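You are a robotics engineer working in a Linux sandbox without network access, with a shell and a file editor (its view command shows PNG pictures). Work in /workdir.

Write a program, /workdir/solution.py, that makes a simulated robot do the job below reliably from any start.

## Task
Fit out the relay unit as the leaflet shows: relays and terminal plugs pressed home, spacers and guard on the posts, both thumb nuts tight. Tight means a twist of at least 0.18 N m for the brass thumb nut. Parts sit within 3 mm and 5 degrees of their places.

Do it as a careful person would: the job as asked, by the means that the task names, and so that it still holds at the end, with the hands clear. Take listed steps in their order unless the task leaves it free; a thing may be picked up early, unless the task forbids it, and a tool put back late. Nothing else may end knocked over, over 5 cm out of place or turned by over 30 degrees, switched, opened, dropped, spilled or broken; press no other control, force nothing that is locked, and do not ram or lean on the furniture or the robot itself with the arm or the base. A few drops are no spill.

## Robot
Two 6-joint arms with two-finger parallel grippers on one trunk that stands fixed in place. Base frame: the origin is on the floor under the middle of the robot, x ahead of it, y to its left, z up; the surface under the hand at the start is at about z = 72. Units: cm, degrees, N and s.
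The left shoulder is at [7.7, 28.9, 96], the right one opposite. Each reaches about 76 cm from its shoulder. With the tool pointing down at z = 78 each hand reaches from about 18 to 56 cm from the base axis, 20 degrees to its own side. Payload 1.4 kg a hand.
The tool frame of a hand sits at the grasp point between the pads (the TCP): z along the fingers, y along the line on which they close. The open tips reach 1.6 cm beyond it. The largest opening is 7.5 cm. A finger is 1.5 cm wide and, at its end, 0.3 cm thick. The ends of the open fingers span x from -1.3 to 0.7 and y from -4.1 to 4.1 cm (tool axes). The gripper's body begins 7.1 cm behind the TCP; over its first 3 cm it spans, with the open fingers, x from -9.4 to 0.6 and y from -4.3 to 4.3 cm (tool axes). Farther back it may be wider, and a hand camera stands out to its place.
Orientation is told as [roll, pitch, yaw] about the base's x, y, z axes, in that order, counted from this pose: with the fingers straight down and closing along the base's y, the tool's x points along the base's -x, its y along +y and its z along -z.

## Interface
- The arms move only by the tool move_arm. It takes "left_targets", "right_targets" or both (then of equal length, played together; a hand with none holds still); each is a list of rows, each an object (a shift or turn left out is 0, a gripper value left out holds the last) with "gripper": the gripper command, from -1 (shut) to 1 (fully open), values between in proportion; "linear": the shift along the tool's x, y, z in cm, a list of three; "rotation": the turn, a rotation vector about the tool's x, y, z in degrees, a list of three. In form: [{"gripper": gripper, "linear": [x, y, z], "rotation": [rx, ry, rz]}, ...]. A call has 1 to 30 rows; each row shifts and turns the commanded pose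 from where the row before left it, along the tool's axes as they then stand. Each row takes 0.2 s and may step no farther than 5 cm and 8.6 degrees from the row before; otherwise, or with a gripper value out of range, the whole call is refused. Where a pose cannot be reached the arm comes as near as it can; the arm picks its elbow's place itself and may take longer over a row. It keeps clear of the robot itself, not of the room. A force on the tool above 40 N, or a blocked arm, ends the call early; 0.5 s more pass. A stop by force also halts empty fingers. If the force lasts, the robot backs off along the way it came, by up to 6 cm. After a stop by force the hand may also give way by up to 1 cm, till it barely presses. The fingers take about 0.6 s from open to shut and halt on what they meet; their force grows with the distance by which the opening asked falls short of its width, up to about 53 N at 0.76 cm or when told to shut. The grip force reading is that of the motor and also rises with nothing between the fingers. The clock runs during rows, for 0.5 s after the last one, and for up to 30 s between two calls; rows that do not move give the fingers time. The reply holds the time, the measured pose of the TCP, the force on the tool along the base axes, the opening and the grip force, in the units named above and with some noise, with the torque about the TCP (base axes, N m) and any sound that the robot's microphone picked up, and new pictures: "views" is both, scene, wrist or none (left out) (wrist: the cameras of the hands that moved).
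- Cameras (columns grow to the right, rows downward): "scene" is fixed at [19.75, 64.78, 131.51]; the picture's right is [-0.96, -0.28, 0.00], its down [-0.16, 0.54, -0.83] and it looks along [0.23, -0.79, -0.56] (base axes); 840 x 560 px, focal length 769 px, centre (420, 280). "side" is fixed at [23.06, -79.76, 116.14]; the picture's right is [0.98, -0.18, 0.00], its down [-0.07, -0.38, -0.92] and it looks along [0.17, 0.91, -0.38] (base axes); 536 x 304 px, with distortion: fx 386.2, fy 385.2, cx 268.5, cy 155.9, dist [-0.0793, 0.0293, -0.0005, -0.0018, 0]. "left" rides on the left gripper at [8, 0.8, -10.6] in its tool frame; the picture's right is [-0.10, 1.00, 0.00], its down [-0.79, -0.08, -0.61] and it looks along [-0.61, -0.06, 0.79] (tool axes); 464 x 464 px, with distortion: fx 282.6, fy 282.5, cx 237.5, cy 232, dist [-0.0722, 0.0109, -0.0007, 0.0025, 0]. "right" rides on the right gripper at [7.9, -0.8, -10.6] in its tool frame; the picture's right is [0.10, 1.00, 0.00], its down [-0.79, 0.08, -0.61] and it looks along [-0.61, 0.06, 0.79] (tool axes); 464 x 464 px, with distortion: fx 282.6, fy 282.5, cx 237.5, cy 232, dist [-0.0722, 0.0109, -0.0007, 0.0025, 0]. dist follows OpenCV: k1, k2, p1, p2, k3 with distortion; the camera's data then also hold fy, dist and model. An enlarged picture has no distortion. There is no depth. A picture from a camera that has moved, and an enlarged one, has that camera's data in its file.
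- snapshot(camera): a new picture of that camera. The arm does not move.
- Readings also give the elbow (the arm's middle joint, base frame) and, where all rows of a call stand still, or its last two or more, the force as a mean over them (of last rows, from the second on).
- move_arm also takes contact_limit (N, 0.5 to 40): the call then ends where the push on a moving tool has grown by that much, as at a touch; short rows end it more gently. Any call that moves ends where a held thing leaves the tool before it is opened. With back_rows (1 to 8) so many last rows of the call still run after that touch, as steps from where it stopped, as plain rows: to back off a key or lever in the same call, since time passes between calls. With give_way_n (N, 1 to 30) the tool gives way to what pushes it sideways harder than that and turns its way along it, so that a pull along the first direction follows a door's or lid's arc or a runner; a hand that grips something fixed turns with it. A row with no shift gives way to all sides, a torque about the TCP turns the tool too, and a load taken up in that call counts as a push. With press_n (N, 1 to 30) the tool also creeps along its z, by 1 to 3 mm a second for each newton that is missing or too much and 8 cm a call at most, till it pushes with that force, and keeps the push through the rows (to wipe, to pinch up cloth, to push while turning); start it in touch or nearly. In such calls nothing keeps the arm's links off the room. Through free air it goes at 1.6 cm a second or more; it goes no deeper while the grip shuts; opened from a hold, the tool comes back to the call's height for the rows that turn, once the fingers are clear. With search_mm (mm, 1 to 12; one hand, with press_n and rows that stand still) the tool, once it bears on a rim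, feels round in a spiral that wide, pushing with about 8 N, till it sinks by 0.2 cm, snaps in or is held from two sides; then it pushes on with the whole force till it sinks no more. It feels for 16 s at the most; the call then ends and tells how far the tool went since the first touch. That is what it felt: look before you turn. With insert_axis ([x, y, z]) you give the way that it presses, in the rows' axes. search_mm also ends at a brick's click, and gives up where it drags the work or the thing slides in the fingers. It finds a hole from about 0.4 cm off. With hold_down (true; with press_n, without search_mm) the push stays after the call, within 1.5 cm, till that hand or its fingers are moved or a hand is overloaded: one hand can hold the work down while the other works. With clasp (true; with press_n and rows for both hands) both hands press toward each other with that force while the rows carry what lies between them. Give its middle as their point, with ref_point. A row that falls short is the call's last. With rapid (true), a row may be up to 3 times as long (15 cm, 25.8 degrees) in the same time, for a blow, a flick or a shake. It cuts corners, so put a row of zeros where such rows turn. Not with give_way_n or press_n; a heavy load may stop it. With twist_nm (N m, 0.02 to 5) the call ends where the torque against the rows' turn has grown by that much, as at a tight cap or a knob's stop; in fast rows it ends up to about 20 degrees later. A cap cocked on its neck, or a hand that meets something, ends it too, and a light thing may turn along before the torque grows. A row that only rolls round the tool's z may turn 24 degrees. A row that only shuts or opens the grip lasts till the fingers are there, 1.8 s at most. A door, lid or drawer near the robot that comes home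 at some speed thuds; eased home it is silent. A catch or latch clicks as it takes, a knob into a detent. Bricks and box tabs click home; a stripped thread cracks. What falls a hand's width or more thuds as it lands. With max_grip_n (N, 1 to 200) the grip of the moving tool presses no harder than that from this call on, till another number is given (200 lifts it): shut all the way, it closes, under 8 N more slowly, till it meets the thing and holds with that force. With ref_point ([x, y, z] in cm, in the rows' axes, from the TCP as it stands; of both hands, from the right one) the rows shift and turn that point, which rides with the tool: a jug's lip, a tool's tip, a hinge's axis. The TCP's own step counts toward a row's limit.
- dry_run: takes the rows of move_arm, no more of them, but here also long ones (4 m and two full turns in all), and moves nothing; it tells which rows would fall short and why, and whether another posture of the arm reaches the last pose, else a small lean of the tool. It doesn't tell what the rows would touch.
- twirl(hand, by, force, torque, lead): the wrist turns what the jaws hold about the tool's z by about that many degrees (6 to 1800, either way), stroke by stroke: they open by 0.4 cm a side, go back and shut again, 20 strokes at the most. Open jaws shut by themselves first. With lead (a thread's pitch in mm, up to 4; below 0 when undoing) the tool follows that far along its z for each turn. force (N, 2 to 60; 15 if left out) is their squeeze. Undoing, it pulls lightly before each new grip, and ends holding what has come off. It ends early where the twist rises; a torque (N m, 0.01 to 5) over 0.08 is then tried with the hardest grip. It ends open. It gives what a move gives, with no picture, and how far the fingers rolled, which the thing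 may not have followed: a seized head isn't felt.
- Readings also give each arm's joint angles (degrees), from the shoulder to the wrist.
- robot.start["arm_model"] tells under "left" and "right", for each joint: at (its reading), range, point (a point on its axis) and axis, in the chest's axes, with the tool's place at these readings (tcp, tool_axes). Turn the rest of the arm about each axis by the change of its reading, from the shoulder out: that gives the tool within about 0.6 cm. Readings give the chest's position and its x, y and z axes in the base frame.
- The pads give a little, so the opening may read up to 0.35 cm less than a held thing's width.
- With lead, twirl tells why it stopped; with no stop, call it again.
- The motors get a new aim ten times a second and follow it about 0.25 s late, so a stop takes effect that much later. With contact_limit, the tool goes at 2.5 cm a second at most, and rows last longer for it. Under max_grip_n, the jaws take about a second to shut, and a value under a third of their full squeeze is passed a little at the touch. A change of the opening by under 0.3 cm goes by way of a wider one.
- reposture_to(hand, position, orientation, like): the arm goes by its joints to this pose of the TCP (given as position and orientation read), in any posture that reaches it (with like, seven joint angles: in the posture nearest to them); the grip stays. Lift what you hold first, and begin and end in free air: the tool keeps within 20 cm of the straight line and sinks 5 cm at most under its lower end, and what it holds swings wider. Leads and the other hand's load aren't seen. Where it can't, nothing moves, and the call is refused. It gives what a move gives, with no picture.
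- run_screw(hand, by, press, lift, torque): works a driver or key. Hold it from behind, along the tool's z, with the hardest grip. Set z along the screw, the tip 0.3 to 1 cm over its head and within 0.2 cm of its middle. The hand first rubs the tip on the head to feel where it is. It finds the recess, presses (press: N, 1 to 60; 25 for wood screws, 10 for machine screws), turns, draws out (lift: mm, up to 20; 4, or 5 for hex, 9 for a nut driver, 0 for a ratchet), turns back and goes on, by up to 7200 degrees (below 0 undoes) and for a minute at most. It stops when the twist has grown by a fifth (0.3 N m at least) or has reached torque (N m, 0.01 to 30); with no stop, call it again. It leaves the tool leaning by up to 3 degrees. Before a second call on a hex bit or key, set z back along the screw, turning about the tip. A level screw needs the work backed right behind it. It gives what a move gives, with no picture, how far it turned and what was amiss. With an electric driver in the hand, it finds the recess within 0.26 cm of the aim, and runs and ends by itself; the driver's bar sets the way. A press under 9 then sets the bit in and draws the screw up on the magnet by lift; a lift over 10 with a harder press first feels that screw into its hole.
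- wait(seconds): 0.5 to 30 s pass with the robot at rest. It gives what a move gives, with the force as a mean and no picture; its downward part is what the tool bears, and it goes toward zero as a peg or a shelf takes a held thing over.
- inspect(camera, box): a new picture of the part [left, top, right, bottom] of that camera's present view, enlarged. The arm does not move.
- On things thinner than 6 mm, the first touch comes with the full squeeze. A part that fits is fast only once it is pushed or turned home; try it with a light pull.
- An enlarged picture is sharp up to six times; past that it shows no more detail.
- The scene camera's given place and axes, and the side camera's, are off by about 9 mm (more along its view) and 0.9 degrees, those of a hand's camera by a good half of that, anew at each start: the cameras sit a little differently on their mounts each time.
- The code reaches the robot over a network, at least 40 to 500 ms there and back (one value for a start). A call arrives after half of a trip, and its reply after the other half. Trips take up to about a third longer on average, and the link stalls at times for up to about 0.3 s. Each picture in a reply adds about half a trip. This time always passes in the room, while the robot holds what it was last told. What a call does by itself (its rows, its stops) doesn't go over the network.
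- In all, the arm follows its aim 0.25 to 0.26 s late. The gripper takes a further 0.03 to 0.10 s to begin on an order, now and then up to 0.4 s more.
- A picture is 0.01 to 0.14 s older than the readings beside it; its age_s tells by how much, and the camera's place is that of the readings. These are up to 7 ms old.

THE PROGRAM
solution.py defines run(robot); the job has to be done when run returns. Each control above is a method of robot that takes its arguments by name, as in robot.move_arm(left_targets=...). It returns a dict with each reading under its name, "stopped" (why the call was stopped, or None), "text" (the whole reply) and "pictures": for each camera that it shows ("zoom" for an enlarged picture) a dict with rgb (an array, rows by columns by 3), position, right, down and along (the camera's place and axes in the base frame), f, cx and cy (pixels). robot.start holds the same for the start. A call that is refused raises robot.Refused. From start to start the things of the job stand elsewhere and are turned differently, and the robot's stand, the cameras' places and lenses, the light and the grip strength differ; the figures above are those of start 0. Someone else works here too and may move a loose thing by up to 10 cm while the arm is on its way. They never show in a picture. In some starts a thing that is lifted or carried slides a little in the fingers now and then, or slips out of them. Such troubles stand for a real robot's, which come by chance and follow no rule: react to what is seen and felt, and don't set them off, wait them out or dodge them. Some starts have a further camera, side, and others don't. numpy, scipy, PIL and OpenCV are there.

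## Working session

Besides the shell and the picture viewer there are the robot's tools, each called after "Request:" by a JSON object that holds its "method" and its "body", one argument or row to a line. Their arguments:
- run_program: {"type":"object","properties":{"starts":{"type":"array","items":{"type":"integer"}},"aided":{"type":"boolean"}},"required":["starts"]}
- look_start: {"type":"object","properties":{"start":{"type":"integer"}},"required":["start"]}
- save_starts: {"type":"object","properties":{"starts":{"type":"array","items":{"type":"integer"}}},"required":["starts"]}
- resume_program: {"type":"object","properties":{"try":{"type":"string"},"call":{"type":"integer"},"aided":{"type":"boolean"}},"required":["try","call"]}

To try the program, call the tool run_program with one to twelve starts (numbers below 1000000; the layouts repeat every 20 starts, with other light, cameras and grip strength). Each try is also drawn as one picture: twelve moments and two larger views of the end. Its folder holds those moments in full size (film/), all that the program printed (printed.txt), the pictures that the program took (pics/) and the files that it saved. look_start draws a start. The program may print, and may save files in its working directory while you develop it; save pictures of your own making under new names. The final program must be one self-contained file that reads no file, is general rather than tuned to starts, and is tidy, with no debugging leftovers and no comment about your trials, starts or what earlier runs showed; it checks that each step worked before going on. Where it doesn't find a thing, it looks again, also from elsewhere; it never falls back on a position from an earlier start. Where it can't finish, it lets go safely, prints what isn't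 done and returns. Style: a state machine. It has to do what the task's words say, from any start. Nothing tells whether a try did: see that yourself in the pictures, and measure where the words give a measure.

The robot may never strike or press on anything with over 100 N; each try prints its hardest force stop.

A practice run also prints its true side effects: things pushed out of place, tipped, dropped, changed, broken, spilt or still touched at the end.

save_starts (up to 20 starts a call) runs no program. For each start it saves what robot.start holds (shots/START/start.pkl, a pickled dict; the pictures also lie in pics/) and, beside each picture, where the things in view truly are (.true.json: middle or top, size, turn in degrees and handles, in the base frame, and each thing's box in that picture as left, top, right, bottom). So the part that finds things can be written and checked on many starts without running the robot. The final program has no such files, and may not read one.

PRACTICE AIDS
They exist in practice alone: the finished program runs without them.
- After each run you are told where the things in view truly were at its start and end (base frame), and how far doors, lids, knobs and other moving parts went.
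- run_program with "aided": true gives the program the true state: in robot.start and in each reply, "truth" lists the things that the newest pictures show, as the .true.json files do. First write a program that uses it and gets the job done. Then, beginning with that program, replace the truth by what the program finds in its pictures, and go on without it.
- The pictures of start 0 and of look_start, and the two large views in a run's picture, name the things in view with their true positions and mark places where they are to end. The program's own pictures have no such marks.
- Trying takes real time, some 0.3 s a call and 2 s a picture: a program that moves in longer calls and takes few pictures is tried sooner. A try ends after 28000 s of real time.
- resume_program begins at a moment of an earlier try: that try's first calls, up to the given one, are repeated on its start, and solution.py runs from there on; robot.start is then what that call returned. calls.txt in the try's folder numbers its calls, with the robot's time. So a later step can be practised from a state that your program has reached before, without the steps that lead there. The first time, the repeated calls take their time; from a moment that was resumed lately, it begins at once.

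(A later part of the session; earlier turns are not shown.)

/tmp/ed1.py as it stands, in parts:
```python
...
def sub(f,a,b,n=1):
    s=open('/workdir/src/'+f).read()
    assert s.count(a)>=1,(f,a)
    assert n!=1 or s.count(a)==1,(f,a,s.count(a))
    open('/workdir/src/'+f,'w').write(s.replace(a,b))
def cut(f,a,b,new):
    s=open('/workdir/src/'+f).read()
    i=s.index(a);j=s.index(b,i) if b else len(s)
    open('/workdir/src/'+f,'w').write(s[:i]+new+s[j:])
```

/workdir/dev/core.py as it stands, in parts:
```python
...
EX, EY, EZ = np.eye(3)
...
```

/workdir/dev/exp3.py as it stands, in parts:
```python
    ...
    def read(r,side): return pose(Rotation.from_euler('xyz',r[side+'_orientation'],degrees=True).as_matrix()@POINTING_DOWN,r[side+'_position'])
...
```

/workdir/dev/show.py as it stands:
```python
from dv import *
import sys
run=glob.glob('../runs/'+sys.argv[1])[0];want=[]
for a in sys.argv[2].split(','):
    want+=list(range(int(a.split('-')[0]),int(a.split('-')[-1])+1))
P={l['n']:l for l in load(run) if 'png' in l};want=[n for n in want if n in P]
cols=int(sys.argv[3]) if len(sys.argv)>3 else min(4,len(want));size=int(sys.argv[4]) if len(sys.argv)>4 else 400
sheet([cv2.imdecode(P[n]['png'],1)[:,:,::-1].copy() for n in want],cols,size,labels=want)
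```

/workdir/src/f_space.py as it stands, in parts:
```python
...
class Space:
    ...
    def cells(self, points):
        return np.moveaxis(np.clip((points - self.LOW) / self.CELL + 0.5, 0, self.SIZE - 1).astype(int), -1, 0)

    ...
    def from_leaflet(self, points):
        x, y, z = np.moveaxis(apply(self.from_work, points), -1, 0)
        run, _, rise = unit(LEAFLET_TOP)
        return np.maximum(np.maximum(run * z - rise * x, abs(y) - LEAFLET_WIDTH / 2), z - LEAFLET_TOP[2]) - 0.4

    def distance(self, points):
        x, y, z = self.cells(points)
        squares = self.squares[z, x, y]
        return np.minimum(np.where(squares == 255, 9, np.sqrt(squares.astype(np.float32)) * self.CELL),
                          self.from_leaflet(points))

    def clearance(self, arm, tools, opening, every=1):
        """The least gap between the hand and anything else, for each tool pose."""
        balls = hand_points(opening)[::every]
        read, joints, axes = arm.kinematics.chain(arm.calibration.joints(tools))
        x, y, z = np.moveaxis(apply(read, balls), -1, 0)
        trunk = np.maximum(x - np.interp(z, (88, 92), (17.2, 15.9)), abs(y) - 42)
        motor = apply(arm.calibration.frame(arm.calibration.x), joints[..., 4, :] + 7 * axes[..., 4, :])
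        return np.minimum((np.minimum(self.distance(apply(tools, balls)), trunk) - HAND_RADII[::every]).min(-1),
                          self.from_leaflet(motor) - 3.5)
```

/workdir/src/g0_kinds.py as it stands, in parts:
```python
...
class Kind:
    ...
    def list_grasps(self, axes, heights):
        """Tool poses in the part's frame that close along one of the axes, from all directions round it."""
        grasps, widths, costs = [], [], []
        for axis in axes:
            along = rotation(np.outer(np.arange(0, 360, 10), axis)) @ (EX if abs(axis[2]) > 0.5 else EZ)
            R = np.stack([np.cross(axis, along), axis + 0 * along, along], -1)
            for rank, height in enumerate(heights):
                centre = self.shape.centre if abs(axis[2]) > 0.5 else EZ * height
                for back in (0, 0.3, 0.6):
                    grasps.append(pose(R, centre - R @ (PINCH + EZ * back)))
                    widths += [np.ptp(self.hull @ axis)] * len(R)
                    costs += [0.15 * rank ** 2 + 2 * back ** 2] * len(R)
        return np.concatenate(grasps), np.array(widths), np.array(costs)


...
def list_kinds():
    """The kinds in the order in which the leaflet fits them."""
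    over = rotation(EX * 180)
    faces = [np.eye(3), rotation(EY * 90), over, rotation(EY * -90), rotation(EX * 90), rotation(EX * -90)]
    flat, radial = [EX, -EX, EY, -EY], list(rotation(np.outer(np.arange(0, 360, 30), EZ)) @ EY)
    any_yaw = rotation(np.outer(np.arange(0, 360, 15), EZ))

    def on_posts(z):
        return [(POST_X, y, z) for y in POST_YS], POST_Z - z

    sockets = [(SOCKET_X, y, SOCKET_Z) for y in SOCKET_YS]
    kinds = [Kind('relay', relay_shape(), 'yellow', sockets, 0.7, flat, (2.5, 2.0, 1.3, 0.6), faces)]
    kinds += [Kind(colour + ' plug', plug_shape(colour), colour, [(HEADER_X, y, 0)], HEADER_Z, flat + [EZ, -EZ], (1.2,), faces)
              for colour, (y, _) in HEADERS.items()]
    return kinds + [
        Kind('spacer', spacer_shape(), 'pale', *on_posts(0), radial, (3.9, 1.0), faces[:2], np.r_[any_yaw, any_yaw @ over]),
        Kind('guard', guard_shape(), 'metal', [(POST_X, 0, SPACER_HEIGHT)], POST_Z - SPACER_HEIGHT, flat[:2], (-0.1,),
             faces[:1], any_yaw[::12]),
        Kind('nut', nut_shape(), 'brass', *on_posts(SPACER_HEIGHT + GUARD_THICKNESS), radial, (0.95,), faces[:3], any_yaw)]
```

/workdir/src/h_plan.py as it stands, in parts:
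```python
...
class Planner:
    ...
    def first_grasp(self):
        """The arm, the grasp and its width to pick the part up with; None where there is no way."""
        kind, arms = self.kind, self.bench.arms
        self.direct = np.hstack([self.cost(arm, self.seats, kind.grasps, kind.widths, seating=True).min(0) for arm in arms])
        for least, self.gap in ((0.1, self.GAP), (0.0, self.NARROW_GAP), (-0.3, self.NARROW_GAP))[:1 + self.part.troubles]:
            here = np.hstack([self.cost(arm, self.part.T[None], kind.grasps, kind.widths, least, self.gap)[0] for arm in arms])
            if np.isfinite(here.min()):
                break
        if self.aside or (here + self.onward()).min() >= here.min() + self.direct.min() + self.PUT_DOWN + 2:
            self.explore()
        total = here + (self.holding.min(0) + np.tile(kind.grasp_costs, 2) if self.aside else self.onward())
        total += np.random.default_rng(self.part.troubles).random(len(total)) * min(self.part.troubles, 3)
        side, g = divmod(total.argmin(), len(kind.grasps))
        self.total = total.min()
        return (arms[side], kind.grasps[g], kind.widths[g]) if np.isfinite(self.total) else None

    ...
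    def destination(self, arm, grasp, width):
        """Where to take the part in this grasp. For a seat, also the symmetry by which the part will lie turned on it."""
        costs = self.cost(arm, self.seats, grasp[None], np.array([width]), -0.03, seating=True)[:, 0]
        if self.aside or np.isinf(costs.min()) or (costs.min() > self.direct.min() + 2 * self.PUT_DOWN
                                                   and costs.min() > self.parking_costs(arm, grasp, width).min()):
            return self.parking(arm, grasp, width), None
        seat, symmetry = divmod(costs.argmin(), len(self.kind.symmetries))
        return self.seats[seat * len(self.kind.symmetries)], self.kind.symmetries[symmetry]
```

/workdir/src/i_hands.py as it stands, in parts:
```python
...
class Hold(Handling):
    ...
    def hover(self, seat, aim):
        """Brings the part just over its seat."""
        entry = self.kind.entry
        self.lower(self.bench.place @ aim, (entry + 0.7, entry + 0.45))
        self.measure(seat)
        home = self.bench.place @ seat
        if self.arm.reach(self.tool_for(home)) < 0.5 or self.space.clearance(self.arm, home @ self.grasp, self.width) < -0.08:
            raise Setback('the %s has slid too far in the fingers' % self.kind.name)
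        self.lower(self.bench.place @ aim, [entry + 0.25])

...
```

```bash
cd /workdir; cat > /tmp/e3.py <<'P'
exec(open('/tmp/ed1.py').read())
cut('f_space.py','    def distance(self, points):','    def clearance','''    def distance(self, points):
        """The distance to the nearest thing; inside one, the depth under its top, as a negative number."""
        x, y, z = self.cells(points)
        squares = self.squares[z, x, y]
        outside = np.where(squares == 255, 9, np.sqrt(squares.astype(np.float32)) * self.CELL)
        return np.minimum(np.where(squares == 0, np.minimum(points[..., 2] - self.heights[x, y], 0), outside),
                          self.from_leaflet(points))

''')
sub('g0_kinds.py','flat + [EZ, -EZ], (1.2,), faces)','flat + [EZ, -EZ], (1.2, 0.7), faces)')
sub('g0_kinds.py','''            for rank, height in enumerate(heights):
''','''            for rank, height in enumerate(heights[:1] if abs(axis[2]) > 0.5 else heights):
''')
sub('h_plan.py',"(-0.3, self.NARROW_GAP)","(-0.25, self.NARROW_GAP)")
sub('h_plan.py',"np.array([width]), -0.03, seating","np.array([width]), -0.02, seating")
sub('i_hands.py',"home @ self.grasp, self.width) < -0.08","home @ self.grasp, self.width) < -0.12")
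P
python3 /tmp/e3.py && python3 dev/build.py dev/hook.py dev/main.py && bash dev/smoke.sh; cd dev; python3 t21.py; python3 t16.py 3 8 | cut -c1-200
```

```text
undefined set()
unknown attrs set()
reached first move
3 orange plug [-18.70 8.40 -1.26] leaflet [11.10 -6.98 -1.96] zaxis [0.95 -0.31 0.00] [-147.99 -28.00 0.00 -164.23 -88.00 -118.00] [173.01 178.00 161.23 11.77 88.00 118.00]
0 right yaw 162 lean 30 w 2.0 room 6.5 clear 0.22 0.22@[0.58 -1.41 0.70] lf 16.47 | yaw -18 lean -10 w 2.0 room 43.2 clear 0.21 0.41@[-1.39 1.41 0.70] lf 19.13
0 left yaw -18 lean -10 w 2.0 room 39.2 clear 0.20 0.41@[-1.39 1.41 0.70] lf 19.13 | yaw -18 lean -10 w 2.0 room 39.8 clear 0.11 0.11@[-1.39 1.41 0.70] lf 19.05
90 right yaw -18 lean -10 w 2.0 room 42.9 clear 0.18 0.18@[-0.97 1.30 1.15] lf 18.88 | yaw 162 lean 30 w 2.0 room 6.1 clear 0.11 0.11@[0.58 -1.38 0.70] lf 16.21
90 left yaw -18 lean -10 w 2.0 room 38.8 clear 0.18 0.18@[-0.97 1.30 1.15] lf 18.88 | yaw -18 lean -10 w 2.0 room 39.4 clear 0.11 0.11@[-1.39 1.38 0.70] lf 18.80
180 right yaw -18 lean -10 w 2.0 room 43.1 clear 0.31 0.37@[-0.97 1.33 1.15] lf 19.05 | yaw 162 lean 30 w 2.0 room 6.4 clear 0.22 0.22@[0.58 -1.41 0.70] lf 16.38
180 left yaw -18 lean -10 w 2.0 room 39.1 clear 0.30 0.37@[-0.97 1.33 1.15] lf 19.05 | yaw -18 lean -10 w 2.0 room 39.6 clear 0.11 0.11@[-1.39 1.41 0.70] lf 18.97
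270 right yaw -18 lean -10 w 2.0 room 42.9 clear 0.18 0.18@[-0.97 1.30 1.15] lf 18.88 | yaw -18 lean -10 w 2.0 room 43.4 clear 0.11 0.11@[-1.39 1.38 0.70] lf 18.80
270 left yaw -18 lean -10 w 2.0 room 38.8 clear 0.18 0.18@[-0.97 1.30 1.15] lf 18.88 | yaw -18 lean -10 w 2.0 room 39.4 clear 0.11 0.11@[-1.39 1.38 0.70] lf 18.80
8 nut [7.70 -16.30 -1.16] leaflet [12.30 -2.70 -1.96] zaxis [-0.23 0.23 0.95] [-148.01 -28.01 0.00 -164.24 -88.00 -118.00] [172.99 177.99 161.23 11.76 88.00 118.00]
0 right yaw -17 lean 36 w 2.6 room 32.2 clear -0.10 -0.05@[0.58 -1.53 1.55] lf 3.42 | yaw -17 lean 46 w 2.6 room 49.0 clear -0.11 -0.07@[0.58 -1.60 1.15] lf 3.21
0 left 
90 right yaw 15 lean 26 w 2.6 room 29.2 clear -0.03 0.12@[0.58 1.53 1.55] lf 1.85 | yaw 15 lean 36 w 2.6 room 50.1 clear -0.03 -0.03@[0.58 -1.53 1.55] lf 3.23
90 left 
180 right yaw 13 lean 19 w 2.6 room 4.5 clear 0.17 0.17@[-9.50 -3.67 -5.20] lf 0.17 | yaw 13 lean 29 w 2.6 room 38.1 clear 0.12 0.12@[0.58 -1.53 1.55] lf 2.06
180 left 
270 right yaw -15 lean 38 w 2.6 room 33.2 clear -0.03 -0.03@[0.58 1.53 1.55] lf 3.30 | yaw -15 lean 48 w 2.6 room 49.9 clear -0.06 -0.06@[0.58 1.30 0.20] lf 3.36
270 left 
[1728, 1080, 1080, 1080, 2592, 216, 1296]
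layout 3
relay [11.40 15.90 -0.66] tilt 90: | 16.8 r w2.1 (15,40)->(60,40) at [-9.86 13.95] | 8.3 l w2.1 (60,-30)->(30,60) at [-9.17 15.14] | 1.1 l w2.7 (-60,30)->(-90,30) 5.1s
relay [-2.50 -16.10 1.04] tilt 0: | 0.5 r w2.7 (82,20)->(90,20) 0.1s
relay [4.40 -15.60 1.04] tilt 0: | 4.8 r w2.1 (-44,10)->(60,10) at [1.83 -16.86] | 0.4 r w2.7 (-30,20)->(90,20) 3.8s
orange plug [-18.70 8.40 -1.26] tilt 90: | 17.1 r w2.0 (-18,-10)->(-90,-10) at [1.83 -15.86] | 10.2 r w2.0 (-90,-40)->(60,50) at [-13.17 7.14] | 0.8 r w2.0 (60,20)->(-0,20) 4.5s
green plug [-19.40 -9.80 -0.96] tilt 0: | 2.0 r w2.9 (76,20)->(-0,20) 0.1s
blue plug [-16.60 -22.20 -0.06] tilt 0: | 1.6 r w1.5 (-41,0)->(90,0) 0.1s
spacer [-18.20 14.30 0.44] tilt 0: | 0.9 r w1.4 (90,20)->(90,20) 1.9s
spacer [-0.90 15.90 1.34] tilt 0: | 1.0 l w1.4 (-0,20)->(-90,20) 2.4s
guard [-11.20 -17.00 0.64] tilt 0: | 0.6 r w3.8 (91,20)->(90,20) 0.1s
nut [-4.30 -27.00 -1.36] tilt 0: | 1.2 r w2.6 (-70,10)->(30,10) 0.6s
nut [-11.80 -2.20 -0.46] tilt 0: | 1.4 l w2.6 (-67,10)->(-30,10) 0.6s
layout 8
relay [1.40 14.40 1.04] tilt 0: | 6.3 l w2.1 (-49,20)->(-90,20) at [-14.17 7.14] | 1.6 r w2.1 (90,30)->(-0,30) 4.1s
relay [-12.40 -4.20 1.04] tilt 0: | 1.3 r w2.1 (50,30)->(-0,30) 0.1s
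relay [-8.50 7.50 1.04] tilt 0: | 3.7 l w2.7 (6,30)->(-90,30) 0.1s
orange plug [-11.10 1.40 -0.06] tilt 0: | 0.9 l w2.0 (6,20)->(-0,20) 0.1s
green plug [0.00 -25.90 -0.36] tilt 26: | 1.8 r w1.5 (-39,18)->(90,20) 0.1s
blue plug [-19.60 -12.30 -1.26] tilt 90: | 14.7 r w2.0 (86,10)->(60,10) at [-13.30 3.64] | 9.2 r w3.8 (150,-40)->(60,50) at [-14.17 0.14] | 0.9 r w3.8 (60,20)->(-0,20) 4.8s
spacer [-5.50 -14.80 1.34] tilt 0: | 2.1 r w1.4 (9,30)->(15,30) 1.0s
spacer [-8.00 21.30 0.44] tilt 0: | 2.1 l w1.4 (-47,30)->(-15,30) 1.1s
guard [-11.20 -17.00 0.64] tilt 0: | 5.9 r w3.8 (91,40)->(90,40) 0.1s
nut [7.70 -16.30 -1.16] tilt 19: T1 T2 | 10.2 r w2.6 (-17,36)->(30,20) 6.7s
nut [-15.50 14.10 -0.46] tilt 0: | 1.7 l w2.6 (-67,20)->(-30,20) 0.3s
```

Request:
{"method": "run_program", "body": {
  "starts": [123,124,126,128,131,134,135,138,140,149,150,152]
}}

```text
start 123: the program ran to its end; ended at 1859 s after 1048 calls; force stops 0; side effects: none; picture: runs/021_start123/film.png
truly, at the start (base frame, cm): white spacer middle [25.5, 9.0, 74.4], turned -120.0 degrees; white spacer middle [42.8, 10.6, 75.3], turned -60.0 degrees; relay guard middle [32.5, -22.3, 74.6], turned -89.0 degrees; yellow relay middle [55.1, 10.6, 73.3], turned -75.0 degrees; yellow relay middle [41.2, -21.4, 75.0], turned -98.0 degrees; yellow relay middle [48.1, -20.9, 75.0], turned 46.0 degrees; orange terminal plug middle [25.0, 3.1, 72.7], turned -108.0 degrees; green terminal plug middle [24.3, -15.1, 73.0], turned -14.0 degrees; blue terminal plug middle [27.1, -27.5, 73.9], turned 139.0 degrees; brass thumb nut middle [39.4, -32.3, 72.6], turned 170.0 degrees; brass thumb nut middle [31.9, -7.5, 73.5], turned 143.0 degrees; relay unit leaflet middle [61.4, -12.4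, 86.5], turned -91.0 degrees; relay unit middle [43.7, -5.3, 76.7], turned -90.0 degrees
truly, at the end (base frame, cm): white spacer middle [45.4, -12.0, 76.5], turned -117.0 degrees; white spacer middle [45.6, 1.6, 76.5], turned -160.0 degrees; relay guard middle [45.5, -5.2, 78.8], turned -91.0 degrees; yellow relay middle [45.5, -1.5, 76.5], turned -90.0 degrees; yellow relay middle [45.5, -5.2, 76.5], turned -90.0 degrees; yellow relay middle [45.4, -8.9, 76.5], turned -90.0 degrees; orange terminal plug middle [40.8, -0.2, 75.1], turned -90.0 degrees; green terminal plug middle [40.8, -4.7, 75.1], turned -91.0 degrees; blue terminal plug middle [40.7, -9.8, 75.1], turned -90.0 degrees; brass thumb nut middle [45.5, 1.6, 80.0], turned 123.0 degrees; brass thumb nut middle [45.4, -12.0, 80.0], turned 85.0 degrees
The relay unit is fitted out.

start 124: the program ran to its end; ended at 2010 s after 1014 calls; force stops 0; side effects: none; picture: runs/021_start124/film.png
truly, at the start (base frame, cm): white spacer middle [38.8, 5.3, 75.3], turned -152.0 degrees; white spacer middle [59.8, 25.5, 74.4], turned 66.0 degrees; relay guard middle [37.5, -12.3, 74.6], turned -89.0 degrees; yellow relay middle [37.4, 14.6, 75.0], turned 23.0 degrees; yellow relay middle [36.7, 9.5, 75.0], turned 10.0 degrees; yellow relay middle [37.7, 21.5, 75.0], turned -105.0 degrees; orange terminal plug middle [46.6, 19.3, 73.9], turned -49.0 degrees; green terminal plug middle [47.9, -21.4, 73.6], turned -73.0 degrees; blue terminal plug middle [44.5, -15.7, 73.9], turned 167.0 degrees; brass thumb nut middle [30.5, 9.0, 72.8], turned 44.0 degrees; brass thumb nut middle [51.9, -12.9, 73.5], turned -159.0 degrees; relay unit middle [48.7, 4.7, 76.7], turned -90.0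 degrees; relay unit leaflet middle [67.1, 0.3, 86.5], turned -91.0 degrees
truly, at the end (base frame, cm): white spacer middle [50.6, 11.5, 76.5], turned 149.0 degrees; white spacer middle [50.5, -2.1, 76.5], turned -18.0 degrees; relay guard middle [50.6, 4.7, 78.8], turned -90.0 degrees; yellow relay middle [50.5, 1.0, 76.5], turned -90.0 degrees; yellow relay middle [50.5, 4.7, 76.5], turned -90.0 degrees; yellow relay middle [50.5, 8.4, 76.5], turned -90.0 degrees; orange terminal plug middle [45.8, 9.7, 75.1], turned -90.0 degrees; green terminal plug middle [45.8, 5.2, 75.1], turned -91.0 degrees; blue terminal plug middle [45.8, 0.1, 75.1], turned -90.0 degrees; brass thumb nut middle [50.5, 11.5, 80.0], turned -35.0 degrees; brass thumb nut middle [50.5, -2.1, 80.0], turned -177.0 degrees
The relay unit is fitted out.

start 126: the program ran to its end; ended at 1514 s after 953 calls; force stops 0; side effects: none; picture: runs/021_start126/film.png
truly, at the start (base frame, cm): white spacer middle [55.4, 10.0, 75.3], turned 168.0 degrees; white spacer middle [45.6, 5.2, 75.3], turned -131.0 degrees; relay guard middle [43.0, -19.2, 74.6], turned -96.0 degrees; yellow relay middle [63.3, 10.1, 73.3], turned 92.0 degrees; yellow relay middle [45.2, 9.8, 75.0], turned 115.0 degrees; yellow relay middle [55.6, -29.4, 75.0], turned -103.0 degrees; orange terminal plug middle [45.8, 17.6, 73.0], turned -35.0 degrees; green terminal plug middle [40.3, 6.5, 73.9], turned -17.0 degrees; blue terminal plug middle [53.6, -23.8, 73.9], turned -52.0 degrees; brass thumb nut middle [37.9, -1.8, 73.5], turned -166.0 degrees; brass thumb nut middle [36.7, -10.3, 73.5], turned 132.0 degrees; relay unit middle [53.7, -5.3, 76.7], turned -90.0 degrees
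truly, at the end (base frame, cm): white spacer middle [55.6, 1.5, 76.5], turned 164.0 degrees; white spacer middle [55.4, -12.1, 76.5], turned -154.0 degrees; relay guard middle [55.5, -5.3, 78.8], turned 90.0 degrees; yellow relay middle [55.5, -9.0, 76.5], turned -91.0 degrees; yellow relay middle [55.5, -5.3, 76.5], turned -91.0 degrees; yellow relay middle [55.6, -1.7, 76.5], turned -91.0 degrees; orange terminal plug middle [50.8, -0.3, 75.1], turned -90.0 degrees; green terminal plug middle [50.8, -4.8, 75.1], turned -91.0 degrees; blue terminal plug middle [50.8, -9.9, 75.1], turned -91.0 degrees; brass thumb nut middle [55.4, -12.1, 80.0], turned 108.0 degrees; brass thumb nut middle [55.6, 1.5, 80.0], turned 116.0 degrees
The relay unit is fitted out.

start 128: the program ran to its end; ended at 1186 s after 646 calls; force stops 0; side effects: relay spacer0 is still touched; picture: runs/021_start128/film.png
truly, at the start (base frame, cm): white spacer middle [48.2, -15.1, 75.3], turned -171.0 degrees; white spacer middle [45.7, 21.0, 74.4], turned -17.0 degrees; relay guard middle [42.5, -17.3, 74.6], turned -89.0 degrees; yellow relay middle [55.1, 14.1, 75.0], turned 41.0 degrees; yellow relay middle [41.3, -4.5, 75.0], turned -40.0 degrees; yellow relay middle [45.2, 7.2, 75.0], turned 6.0 degrees; orange terminal plug middle [42.6, 1.1, 73.9], turned -84.0 degrees; green terminal plug middle [53.7, -26.2, 73.6], turned 141.0 degrees; blue terminal plug middle [34.1, -12.6, 72.7], turned 86.0 degrees; brass thumb nut middle [61.4, -16.6, 72.8], turned 44.0 degrees; brass thumb nut middle [38.2, 13.8, 73.5], turned -67.0 degrees
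truly, at the end (base frame, cm): white spacer middle [55.6, 6.6, 83.9], turned -154.0 degrees; white spacer middle [47.1, 15.5, 75.3], turned -8.0 degrees; relay guard middle [42.5, -17.3, 74.6], turned -89.0 degrees; yellow relay middle [55.5, 3.3, 76.5], turned -90.0 degrees; yellow relay middle [55.6, -0.4, 76.6], turned -90.0 degrees; yellow relay middle [55.5, -4.1, 76.5], turned -90.0 degrees; orange terminal plug middle [50.8, 4.6, 75.1], turned -90.0 degrees; green terminal plug middle [50.8, 0.1, 75.1], turned -90.0 degrees; blue terminal plug middle [50.8, -5.0, 75.1], turned -90.0 degrees; brass thumb nut middle [61.4, -16.6, 72.8], turned 44.0 degrees; brass thumb nut middle [38.2, 13.8, 73.5], turned -67.0 degrees; relay unit middle [53.7, -0.4, 76.7], turned -90.0 degrees; relay unit leaflet middle [72.6, -3.0, 86.5], turned -90.0 degrees

start 131: the program ran to its end; ended at 881 s after 544 calls; force stops 4, the hardest at 40 N; side effects: relay spacer0 is still touched; picture: runs/021_start131/film.png
truly, at the start (base frame, cm): white spacer middle [58.3, 26.4, 74.4], turned 13.0 degrees; white spacer middle [39.0, -15.8, 75.3], turned 55.0 degrees; relay guard middle [32.5, -12.3, 74.6], turned -89.0 degrees; yellow relay middle [34.5, 1.1, 75.0], turned 51.0 degrees; yellow relay middle [23.8, 0.5, 74.1], turned 177.0 degrees; yellow relay middle [39.0, 18.3, 75.0], turned 45.0 degrees; orange terminal plug middle [43.0, -10.8, 73.9], turned 175.0 degrees; green terminal plug middle [26.8, -19.8, 73.9], turned 137.0 degrees; blue terminal plug middle [25.3, 16.5, 73.5], turned 125.0 degrees; brass thumb nut middle [51.3, -8.6, 73.0], turned 30.0 degrees; brass thumb nut middle [32.9, 10.9, 73.5], turned -131.0 degrees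; relay unit middle [43.7, 4.7, 76.7], turned -90.0 degrees; relay unit leaflet middle [61.9, 2.2, 86.5], turned -90.0 degrees
truly, at the end (base frame, cm): white spacer middle [59.7, 26.2, 78.3], turned 36.0 degrees; white spacer middle [45.6, -2.1, 76.5], turned 90.0 degrees; relay guard middle [32.5, -12.3, 74.6], turned -89.0 degrees; yellow relay middle [45.5, 1.0, 76.5], turned -90.0 degrees; yellow relay middle [45.5, 8.4, 76.5], turned -90.0 degrees; yellow relay middle [45.6, 4.7, 76.6], turned -90.0 degrees; orange terminal plug middle [40.8, 9.7, 75.1], turned -90.0 degrees; green terminal plug middle [40.8, 5.2, 75.1], turned -90.0 degrees; blue terminal plug middle [40.8, 0.1, 75.1], turned -89.0 degrees; brass thumb nut middle [51.3, -8.6, 73.0], turned 30.0 degrees; brass thumb nut middle [32.9, 10.9, 73.5], turned -131.0 degrees; relay unit leaflet middle [62.5, 2.4, 86.5], turned -92.0 degrees; relay unit middle [43.7, 4.7, 76.7], turned -90.0 degrees

start 134: the program ran to its end; ended at 874 s after 546 calls; force stops 0; side effects: relay spacer0 is still touched; picture: runs/021_start134/film.png
truly, at the start (base frame, cm): white spacer middle [52.3, 5.2, 75.3], turned 54.0 degrees; white spacer middle [43.7, 5.3, 75.3], turned 140.0 degrees; relay guard middle [41.9, -27.1, 74.6], turned -93.0 degrees; yellow relay middle [35.6, 12.0, 74.1], turned -155.0 degrees; yellow relay middle [44.0, 12.4, 74.1], turned -168.0 degrees; yellow relay middle [42.8, -2.7, 75.0], turned -121.0 degrees; orange terminal plug middle [34.8, 1.5, 73.0], turned -66.0 degrees; green terminal plug middle [53.4, -38.6, 73.0], turned -96.0 degrees; blue terminal plug middle [42.0, -15.0, 73.9], turned -117.0 degrees; brass thumb nut middle [35.2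, -20.3, 72.6], turned 112.0 degrees; brass thumb nut middle [56.3, -30.8, 73.5], turned 162.0 degrees; relay unit middle [53.7, -10.3, 76.7], turned -90.0 degrees; relay unit leaflet middle [70.8, -14.5, 86.5], turned -87.0 degrees
truly, at the end (base frame, cm): white spacer middle [55.3, -3.3, 85.5], turned 1.0 degrees; white spacer middle [55.6, -17.1, 76.5], turned 136.0 degrees; relay guard middle [41.9, -27.1, 74.6], turned -93.0 degrees; yellow relay middle [55.5, -6.6, 76.5], turned -90.0 degrees; yellow relay middle [55.5, -14.0, 76.5], turned -90.0 degrees; yellow relay middle [55.5, -10.3, 76.5], turned -90.0 degrees; orange terminal plug middle [50.8, -5.3, 75.1], turned -90.0 degrees; green terminal plug middle [50.8, -9.8, 75.1], turned -90.0 degrees; blue terminal plug middle [50.8, -14.9, 75.1], turned -90.0 degrees; brass thumb nut middle [35.2, -20.3, 72.6], turned 112.0 degrees; brass thumb nut middle [56.3, -30.8, 73.5], turned 162.0 degrees; relay unit middle [53.7, -10.3, 76.7], turned -90.0 degrees; relay unit leaflet middle [70.8, -14.5, 86.5], turned -87.0 degrees

start 135: the program ran to its end; ended at 2662 s after 2649 calls; force stops 0; side effects: none; picture: runs/021_start135/film.png
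truly, at the start (base frame, cm): white spacer middle [25.6, 1.0, 74.4], turned 29.0 degrees; white spacer middle [37.4, -23.1, 75.3], turned -65.0 degrees; relay guard middle [32.4, -24.3, 74.6], turned -85.0 degrees; yellow relay middle [31.5, -10.7, 75.0], turned -81.0 degrees; yellow relay middle [24.0, -15.0, 73.0], turned 174.0 degrees; yellow relay middle [33.0, -2.8, 75.0], turned -58.0 degrees; orange terminal plug middle [43.3, -23.3, 73.9], turned -84.0 degrees; green terminal plug middle [38.6, 4.5, 73.9], turned 85.0 degrees; blue terminal plug middle [31.3, 4.5, 73.9], turned 144.0 degrees; brass thumb nut middle [42.9, -36.3, 72.8], turned -91.0 degrees; brass thumb nut middle [39.4, -27.2, 73.5], turned 93.0 degrees; relay unit middle [43.7, -10.3, 76.7], turned -90.0 degrees; relay unit leaflet middle [58.7, -17.8, 86.5], turned -88.0 degrees
truly, at the end (base frame, cm): white spacer middle [45.4, -17.3, 76.5], turned 26.0 degrees; white spacer middle [45.7, -3.7, 76.5], turned 52.0 degrees; relay guard middle [45.5, -10.5, 79.0], turned -92.0 degrees; yellow relay middle [45.7, -6.8, 76.6], turned -91.0 degrees; yellow relay middle [45.5, -14.2, 76.6], turned -91.0 degrees; yellow relay middle [45.6, -10.5, 76.5], turned -91.0 degrees; orange terminal plug middle [41.0, -5.4, 75.1], turned -91.0 degrees; green terminal plug middle [40.9, -9.9, 75.1], turned -91.0 degrees; blue terminal plug middle [40.8, -15.0, 75.1], turned -91.0 degrees; brass thumb nut middle [45.4, -17.3, 80.4], turned 102.0 degrees; brass thumb nut middle [45.7, -3.7, 80.0], turned -123.0 degrees; relay unit middle [43.8, -10.5, 76.7], turned -91.0 degrees; relay unit leaflet middle [58.8, -17.9, 86.5], turned -88.0 degrees

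start 138: the program ran to its end; ended at 1645 s after 1014 calls; force stops 0; side effects: none; picture: runs/021_start138/film.png
truly, at the start (base frame, cm): white spacer middle [23.6, -1.5, 74.4], turned -141.0 degrees; white spacer middle [43.1, 20.5, 75.3], turned -154.0 degrees; relay guard middle [33.6, -11.7, 74.6], turned -90.0 degrees; yellow relay middle [52.7, 20.2, 73.3], turned 85.0 degrees; yellow relay middle [38.0, 22.0, 75.0], turned -16.0 degrees; yellow relay middle [24.4, 23.0, 73.4], turned -12.0 degrees; orange terminal plug middle [43.4, -7.9, 73.9], turned -88.0 degrees; green terminal plug middle [32.3, 8.5, 73.9], turned -178.0 degrees; blue terminal plug middle [43.0, -22.3, 73.0], turned 34.0 degrees; brass thumb nut middle [25.3, 6.6, 73.2], turned 83.0 degrees; brass thumb nut middle [36.4, -24.6, 72.6], turned -163.0 degrees; relay unit middle [43.7, 4.7, 76.7], turned -90.0 degrees; relay unit leaflet middle [61.8, 0.9, 86.5], turned -92.0 degrees
truly, at the end (base frame, cm): white spacer middle [45.5, -2.1, 76.5], turned -136.0 degrees; white spacer middle [45.6, 11.5, 76.5], turned 94.0 degrees; relay guard middle [45.5, 4.7, 78.8], turned -90.0 degrees; yellow relay middle [45.4, 1.0, 76.5], turned -91.0 degrees; yellow relay middle [45.5, 4.7, 76.5], turned -91.0 degrees; yellow relay middle [45.5, 8.4, 76.5], turned -91.0 degrees; orange terminal plug middle [40.8, 9.7, 75.1], turned -91.0 degrees; green terminal plug middle [40.8, 5.2, 75.1], turned -90.0 degrees; blue terminal plug middle [40.8, 0.1, 75.1], turned -91.0 degrees; brass thumb nut middle [45.4, -2.1, 80.0], turned -126.0 degrees; brass thumb nut middle [45.6, 11.5, 80.0], turned -86.0 degrees
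The relay unit is fitted out.

start 140: the program ran to its end; ended at 1661 s after 985 calls; force stops 0; side effects: none; picture: runs/021_start140/film.png
truly, at the start (base frame, cm): white spacer middle [57.4, 17.8, 74.4], turned -32.0 degrees; white spacer middle [28.9, 3.9, 72.6], turned 88.0 degrees; relay guard middle [37.5, -17.3, 74.6], turned -89.0 degrees; yellow relay middle [38.8, 10.5, 75.0], turned 74.0 degrees; yellow relay middle [40.6, 21.3, 74.1], turned 103.0 degrees; yellow relay middle [50.0, -17.7, 75.0], turned -121.0 degrees; orange terminal plug middle [30.2, -22.0, 73.0], turned 13.0 degrees; green terminal plug middle [52.2, -28.4, 73.0], turned -61.0 degrees; blue terminal plug middle [31.9, -10.1, 73.9], turned 63.0 degrees; brass thumb nut middle [35.6, 3.4, 73.5], turned -18.0 degrees; brass thumb nut middle [43.0, -22.4, 73.5], turned 68.0 degrees; relay unit middle [48.7, -0.3, 76.7], turned -90.0 degrees; relay unit leaflet middle [66.9, -2.8, 86.5], turned -90.0 degrees
truly, at the end (base frame, cm): white spacer middle [50.6, 6.4, 76.5], turned -160.0 degrees; white spacer middle [50.3, -7.2, 76.5], turned 14.0 degrees; relay guard middle [50.5, -0.4, 78.8], turned -92.0 degrees; yellow relay middle [50.5, 3.3, 76.5], turned -91.0 degrees; yellow relay middle [50.5, -0.4, 76.5], turned -91.0 degrees; yellow relay middle [50.4, -4.1, 76.5], turned -91.0 degrees; orange terminal plug middle [45.9, 4.7, 75.1], turned -91.0 degrees; green terminal plug middle [45.8, 0.2, 75.1], turned -91.0 degrees; blue terminal plug middle [45.6, -4.9, 75.1], turned -92.0 degrees; brass thumb nut middle [50.3, -7.2, 80.0], turned -68.0 degrees; brass thumb nut middle [50.6, 6.4, 80.0], turned 104.0 degrees
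The relay unit is fitted out.

start 149: the program ran to its end; ended at 1626 s after 980 calls; force stops 0; side effects: none; picture: runs/021_start149/film.png
truly, at the start (base frame, cm): white spacer middle [30.2, -4.5, 74.4], turned -147.0 degrees; white spacer middle [35.0, 0.0, 75.3], turned 37.0 degrees; relay guard middle [36.8, -12.3, 74.6], turned -87.0 degrees; yellow relay middle [47.9, 26.3, 74.1], turned 177.0 degrees; yellow relay middle [34.9, 16.1, 75.0], turned -67.0 degrees; yellow relay middle [57.8, 20.8, 73.3], turned 117.0 degrees; orange terminal plug middle [44.5, -8.6, 73.9], turned -94.0 degrees; green terminal plug middle [52.5, 26.6, 72.7], turned -177.0 degrees; blue terminal plug middle [43.8, 20.3, 73.9], turned -64.0 degrees; brass thumb nut middle [28.8, 4.2, 72.6], turned -63.0 degrees; brass thumb nut middle [49.5, -23.4, 72.6], turned -168.0 degrees; relay unit middle [48.7, 4.7, 76.7], turned -90.0 degrees; relay unit leaflet middle [66.6, 2.5, 86.5], turned -91.0 degrees
truly, at the end (base frame, cm): white spacer middle [50.5, -2.1, 76.5], turned -112.0 degrees; white spacer middle [50.5, 11.5, 76.5], turned -21.0 degrees; relay guard middle [50.5, 4.8, 78.8], turned -90.0 degrees; yellow relay middle [50.5, 8.4, 76.5], turned -90.0 degrees; yellow relay middle [50.5, 4.7, 76.5], turned -90.0 degrees; yellow relay middle [50.5, 1.0, 76.5], turned -90.0 degrees; orange terminal plug middle [45.8, 9.7, 75.1], turned -90.0 degrees; green terminal plug middle [45.8, 5.2, 75.1], turned -91.0 degrees; blue terminal plug middle [45.8, 0.1, 75.1], turned -90.0 degrees; brass thumb nut middle [50.5, 11.5, 80.0], turned -58.0 degrees; brass thumb nut middle [50.5, -2.1, 80.0], turned -116.0 degrees
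The relay unit is fitted out.

start 150: the program ran to its end; ended at 1886 s after 1092 calls; force stops 0; side effects: none; picture: runs/021_start150/film.png
truly, at the start (base frame, cm): white spacer middle [35.1, 14.3, 75.3], turned 163.0 degrees; white spacer middle [30.3, 7.9, 75.3], turned 58.0 degrees; relay guard middle [32.5, -12.3, 74.6], turned -93.0 degrees; yellow relay middle [27.5, 23.5, 75.0], turned 114.0 degrees; yellow relay middle [42.0, 26.8, 73.0], turned -24.0 degrees; yellow relay middle [34.8, 7.5, 75.0], turned 112.0 degrees; orange terminal plug middle [44.4, -14.5, 73.9], turned -62.0 degrees; green terminal plug middle [51.4, 16.2, 73.6], turned -153.0 degrees; blue terminal plug middle [24.0, -5.2, 72.7], turned -55.0 degrees; brass thumb nut middle [25.0, 11.8, 72.6], turned 58.0 degrees; brass thumb nut middle [38.7, 19.3, 73.5], turned 72.0 degrees; relay unit middle [43.7, 4.7, 76.7], turned -90.0 degrees; relay unit leaflet middle [61.8, -0.1, 86.5], turned -91.0 degrees
truly, at the end (base frame, cm): white spacer middle [45.5, -2.1, 76.5], turned 164.0 degrees; white spacer middle [45.6, 11.4, 76.5], turned 66.0 degrees; relay guard middle [45.6, 4.6, 78.8], turned -90.0 degrees; yellow relay middle [45.6, 0.9, 76.5], turned -90.0 degrees; yellow relay middle [45.6, 4.6, 76.6], turned -90.0 degrees; yellow relay middle [45.6, 8.3, 76.5], turned -90.0 degrees; orange terminal plug middle [40.9, 9.7, 75.1], turned -90.0 degrees; green terminal plug middle [40.9, 5.1, 75.1], turned -90.0 degrees; blue terminal plug middle [40.9, 0.1, 75.1], turned -89.0 degrees; brass thumb nut middle [45.6, -2.2, 80.0], turned 159.0 degrees; brass thumb nut middle [45.6, 11.4, 80.0], turned 7.0 degrees
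The relay unit is fitted out.

start 152: the program ran to its end; ended at 1808 s after 999 calls; force stops 0; side effects: none; picture: runs/021_start152/film.png
truly, at the start (base frame, cm): white spacer middle [37.5, 5.6, 75.3], turned 132.0 degrees; white spacer middle [30.6, 17.8, 74.4], turned -117.0 degrees; relay guard middle [40.0, -14.9, 74.2], turned -90.0 degrees; yellow relay middle [48.8, -13.9, 75.0], turned 155.0 degrees; yellow relay middle [48.2, 15.1, 75.0], turned -66.0 degrees; yellow relay middle [54.5, 15.0, 75.0], turned 97.0 degrees; orange terminal plug middle [29.5, -12.9, 73.0], turned 19.0 degrees; green terminal plug middle [51.2, -22.0, 73.9], turned 114.0 degrees; blue terminal plug middle [54.2, -17.2, 73.9], turned -157.0 degrees; brass thumb nut middle [30.4, 5.0, 72.8], turned 60.0 degrees; brass thumb nut middle [46.3, -28.1, 72.6], turned -150.0 degrees; relay unit middle [48.7, -0.3, 76.7], turned -90.0 degrees; relay unit leaflet middle [67.5, -5.9, 86.5], turned -91.0 degrees
truly, at the end (base frame, cm): white spacer middle [50.7, 6.5, 76.5], turned 70.0 degrees; white spacer middle [50.3, -7.1, 76.5], turned -88.0 degrees; relay guard middle [50.5, -0.3, 78.8], turned -92.0 degrees; yellow relay middle [50.5, -0.3, 76.6], turned -92.0 degrees; yellow relay middle [50.6, 3.4, 76.5], turned -92.0 degrees; yellow relay middle [50.4, -4.0, 76.5], turned -92.0 degrees; orange terminal plug middle [45.9, 4.8, 75.1], turned -91.0 degrees; green terminal plug middle [45.8, 0.3, 75.1], turned -92.0 degrees; blue terminal plug middle [45.6, -4.7, 75.1], turned -91.0 degrees; brass thumb nut middle [50.3, -7.1, 80.0], turned -84.0 degrees; brass thumb nut middle [50.7, 6.5, 80.0], turned -82.0 degrees
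The relay unit is fitted out.
```

```bash
cd /workdir/runs; for d in 021_*; do echo "$d: $(grep -c SETBACK $d/out.txt) $(tail -1 $d/out.txt)"; grep -h SETBACK $d/out.txt | sort | uniq -c; done; for s in 128 134; do echo == $s; grep -v "option\|checkpoint" 021_start$s/out.txt | sed -n '/EXAMINE spacer/,$p' | cut -c1-190 | tail -42; done
```

```text
021_start123: 2 cpu 142 wall 1859
      1 SETBACK Setback('the fingers did not close on the spacer')
      1 SETBACK Setback('the right arm was held up on its way')
021_start124: 4 cpu 110 wall 1999
      3 SETBACK Setback('the nut is not seen where it was')
      1 SETBACK Setback('the spacer is not seen as it should sit in the fingers')
021_start126: 0 cpu 105 wall 1609
021_start128: 6 cpu 104 wall 966
      1 SETBACK Setback('the orange plug is not seen where it was')
      5 SETBACK Setback('the spacer is not seen as it should sit in the fingers')
021_start131: 6 cpu 68 wall 822
      4 SETBACK Setback('the hand was stopped with the spacer')
      1 SETBACK Setback('the relay did not go onto its seat')
      1 SETBACK Setback('the spacer is not seen as it should sit in the fingers')
021_start134: 6 cpu 88 wall 750
      6 SETBACK Setback('the spacer is not seen as it should sit in the fingers')
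021_start135: 6 cpu 203 wall 3208
      1 SETBACK Refused('row 1 steps farther than a row can; nothing moved')
      4 SETBACK Setback('the nut did not run down')
      1 SETBACK Setback('the relay is not seen as it should sit in the fingers')
021_start138: 1 cpu 127 wall 1732
      1 SETBACK Setback('the right arm was held up on its way')
021_start140: 3 cpu 113 wall 1688
      1 SETBACK Setback('the guard slipped out')
      1 SETBACK Setback('the right arm was held up on its way')
      1 SETBACK Setback('the spacer is not seen as it should sit in the fingers')
021_start149: 1 cpu 105 wall 1737
      1 SETBACK Setback('the nut is not seen where it was')
021_start150: 1 cpu 123 wall 1918
      1 SETBACK Setback('the nut is not seen where it was')
021_start152: 3 cpu 105 wall 1801
      1 SETBACK Setback('the guard has slid too far in the fingers')
      1 SETBACK Setback('the spacer is not seen as it should sit in the fingers')
      1 SETBACK Setback('the spacer is not seen where it was')
== 128
spots spacer 0.71 [-6.50 15.80 1.40] 0.09 [14.80 -32.20 0.00] 0.09 [11.20 -32.30 -1.80] 0.08 [9.40 -32.30 -1.80] 0.06 [22.30 -32.20 0.10] 0.03 [7.40 -32.40 0.10] 0.03 [2.60 -32.40 -0.00]
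## CHOOSE spacer clock 1083
## EXAMINE spacer clock 1083
examine spacer [215, 216] [-14.60 0.09 3.48 -153.94 -92.81 -0.00] sup 0.88 match 0.81 lead 1.71
## PICK spacer clock 1096
  plan left width 1.4 total 2.1 tool [-15.00 -27.17 -56.48] at [-14.60 0.10 1.03]
  pick fit [-0.08 0.06 -0.09 0.13 -0.17 0.77] sup 0.60 match 0.92 pic 217
  at grasp [-0.07 0.02 0.02 0.04 -0.14 0.10]
  closed 1.31 1.424
## ROUTE spacer clock 1120
  in hand [-0.06 -0.02 0.01 0.16 0.17 -0.03] sup 0.72 match 0.69 kept 0.72 | wide [-0.07 -0.02 0.02 0.16 0.23 -0.03] sup 0.72 match 0.69 pic 218
  route True [2.17 6.46 0.00 0.00 0.00 -0.06] tool [-7.74 -29.48 -29.35]
## INSERT spacer clock 1124
  unit [0.47 -0.31 0.17] [0.22 0.25 -0.01] sup 0.65 match 0.62 seen 1083 pic 219
  in hand [-0.01 -0.02 0.01 0.11 0.18 -0.04] sup 0.72 match -0.13 kept 0.72 | wide [-0.02 -0.02 0.02 0.11 0.21 -0.04] sup 0.72 match -0.13 pic 220
SETBACK Setback('the spacer is not seen as it should sit in the fingers')
## RECOVER spacer clock 1127
## CHOOSE spacer clock 1148
## EXAMINE spacer clock 1148
examine spacer [221, 222] [-14.56 4.45 3.59 129.53 -124.72 -0.25] sup 0.85 match 0.88 lead 1.76
## PICK spacer clock 1155
  plan left width 1.4 total 1.9 tool [-7.37 -29.17 -27.16] at [-14.57 4.44 1.14]
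  pick fit [-0.07 -0.00 -0.02 0.02 -0.13 -1.69] sup 0.74 match 0.92 pic 223
  at grasp [0.03 0.01 -0.05 0.13 -0.09 0.08]
  closed 1.3 1.424
## ROUTE spacer clock 1170
  in hand [-0.03 -0.02 0.01 -0.19 -0.33 0.12] sup 0.64 match 0.65 kept 0.64 | wide [-0.04 -0.02 0.02 -0.19 -0.30 0.12] sup 0.65 match 0.65 pic 224
  route True [2.17 6.46 0.00 0.00 0.00 -0.06] tool [-11.94 -28.20 -43.96]
## INSERT spacer clock 1173
  unit [0.42 -0.56 0.09] [0.06 0.02 0.21] sup 0.69 match 0.63 seen 1056 pic 225
  in hand [-0.09 -0.02 0.07 -0.12 0.36 0.10] sup 0.72 match -0.03 kept 0.72 | wide [-0.10 -0.02 0.09 -0.13 0.49 0.10] sup 0.72 match -0.03 pic 226
  measured [0.26 -0.56 9.20 0.12 0.58 -0.16]
  unit [0.35 -0.47 0.07] [0.13 0.14 0.19] sup 0.72 match 0.65 seen 1215 pic 227
  in hand [0.02 -0.02 -0.02 -0.13 -0.13 0.19] sup 0.82 match 0.26 kept 0.81 | wide [0.02 -0.02 -0.03 -0.13 -0.18 0.18] sup 0.82 match 0.26 pic 228
  measured [-0.14 0.03 7.39 0.02 0.12 -15.01]
 peck [0.00 0.00]
  unit [0.49 -0.25 0.12] [0.17 0.18 -0.04] sup 0.66 match 0.62 seen 1209 pic 229
  in hand [-0.03 -0.01 0.03 -0.06 0.25 0.06] sup 0.75 match -0.21 kept 0.75 | wide [-0.03 -0.01 0.04 -0.05 0.29 0.07] sup 0.75 match -0.21 pic 230
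SETBACK Setback('the spacer is not seen as it should sit in the fingers')
## RECOVER spacer clock 1185
DEV LIMIT
cpu 104 wall 966
== 134
## RECOVER spacer clock 729
## SURVEY spacer clock 748
  find unit (array([0.05, 0.08, 0.07, -0.11, -0.08, 0.12]), np.float64(0.8273527561397445))
leads spacer 0.38 [2.00 -5.40 4.60] 0.27 [1.60 -5.40 5.30] 0.13 [2.00 1.60 5.10] 0.06 [2.40 0.10 6.80]
spots guard 0.93 [-11.90 -16.90 0.80]
spots nut 0.73 [2.70 -20.40 -0.50] 0.37 [-18.30 -10.20 -0.70]
spots nut 0.37 [-18.30 -10.20 -0.70]
spots spacer 0.64 [-14.00 9.60 1.30] 0.19 [-7.10 24.30 -1.30] 0.16 [-9.10 24.50 -1.60] -0.03 [-4.00 24.50 -1.30] 0.05 [-3.90 -31.80 0.20]
## CHOOSE spacer clock 783
## EXAMINE spacer clock 783
examine spacer [185, 186] [-14.28 9.62 3.57 161.99 -78.24 0.14] sup 0.87 match 0.89 lead 1.80
## PICK spacer clock 794
  plan right width 1.4 total 2.9 tool [17.76 -26.27 66.82] at [-14.28 9.61 1.12]
  pick fit [-0.27 -0.26 0.04 -0.00 -0.24 -0.12] sup 0.76 match 0.84 pic 187
  at grasp [-0.14 -0.01 -0.04 -0.14 0.00 -0.18]
  closed 1.31 1.424
## ROUTE spacer clock 817
  in hand [-0.08 0.03 -0.08 -0.36 -0.20 0.20] sup 0.85 match 0.58 kept 0.47 | wide [-0.07 0.03 -0.08 -0.37 -0.22 0.20] sup 0.85 match 0.58 pic 188
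  route True [1.80 6.80 0.00 0.00 0.00 0.00] tool [-4.31 -29.56 -14.56]
## INSERT spacer clock 820
  unit [0.01 0.32 0.03] [-0.07 0.00 -0.04] sup 0.84 match 0.60 seen 951 pic 189
  in hand [-0.03 0.03 0.09 -0.65 -0.52 0.36] sup 0.87 match -0.30 kept 0.87 | wide [-0.04 0.03 0.11 -0.63 -0.39 0.35] sup 0.87 match -0.30 pic 190
SETBACK Setback('the spacer is not seen as it should sit in the fingers')
## RECOVER spacer clock 824
## CHOOSE spacer clock 844
## EXAMINE spacer clock 844
examine spacer [191, 192] [-14.28 9.82 -1.30 0.10 0.07 54.68] sup 0.81 match 0.88 lead 1.71
## PICK spacer clock 849
  plan right width 1.4 total 3.0 tool [29.92 -19.18 111.64] at [-14.27 9.81 1.39]
  pick fit [0.12 -0.08 -0.18 0.28 -0.51 0.39] sup 0.77 match 0.63 pic 193
  at grasp [-0.03 0.08 -0.00 -0.10 0.03 -0.06]
  closed 1.25 1.424
## ROUTE spacer clock 865
  in hand [-0.06 0.03 0.00 0.03 -0.23 -0.02] sup 0.80 match 0.43 kept 0.80 | wide [-0.07 0.03 0.01 0.03 -0.20 -0.02] sup 0.80 match 0.43 pic 194
  route True [1.80 6.80 0.00 0.00 0.00 0.00] tool [-3.89 -29.77 -14.66]
## INSERT spacer clock 868
  unit [-0.06 0.26 -0.11] [-0.02 -0.09 -0.10] sup 0.84 match 0.61 seen 899 pic 195
  in hand [-0.02 0.04 0.02 0.08 0.30 -0.09] sup 0.84 match -0.26 kept 0.84 | wide [-0.02 0.04 0.03 0.09 0.35 -0.09] sup 0.84 match -0.26 pic 196
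SETBACK Setback('the spacer is not seen as it should sit in the fingers')
## RECOVER spacer clock 873
DEV LIMIT
cpu 88 wall 750
```

```bash
cd /workdir/dev; python3 show.py 021_start128 218,220,226,230 4 300; cp ../view/a.png ../view/b.png; python3 show.py 021_start134 188,190,194,196 4 300; python3 -c "
import cv2,numpy as np
cv2.imwrite('../view/a.png',np.vstack([cv2.imread('../view/b.png'),cv2.imread('../view/a.png')]))"
```

```text
(no output)
```

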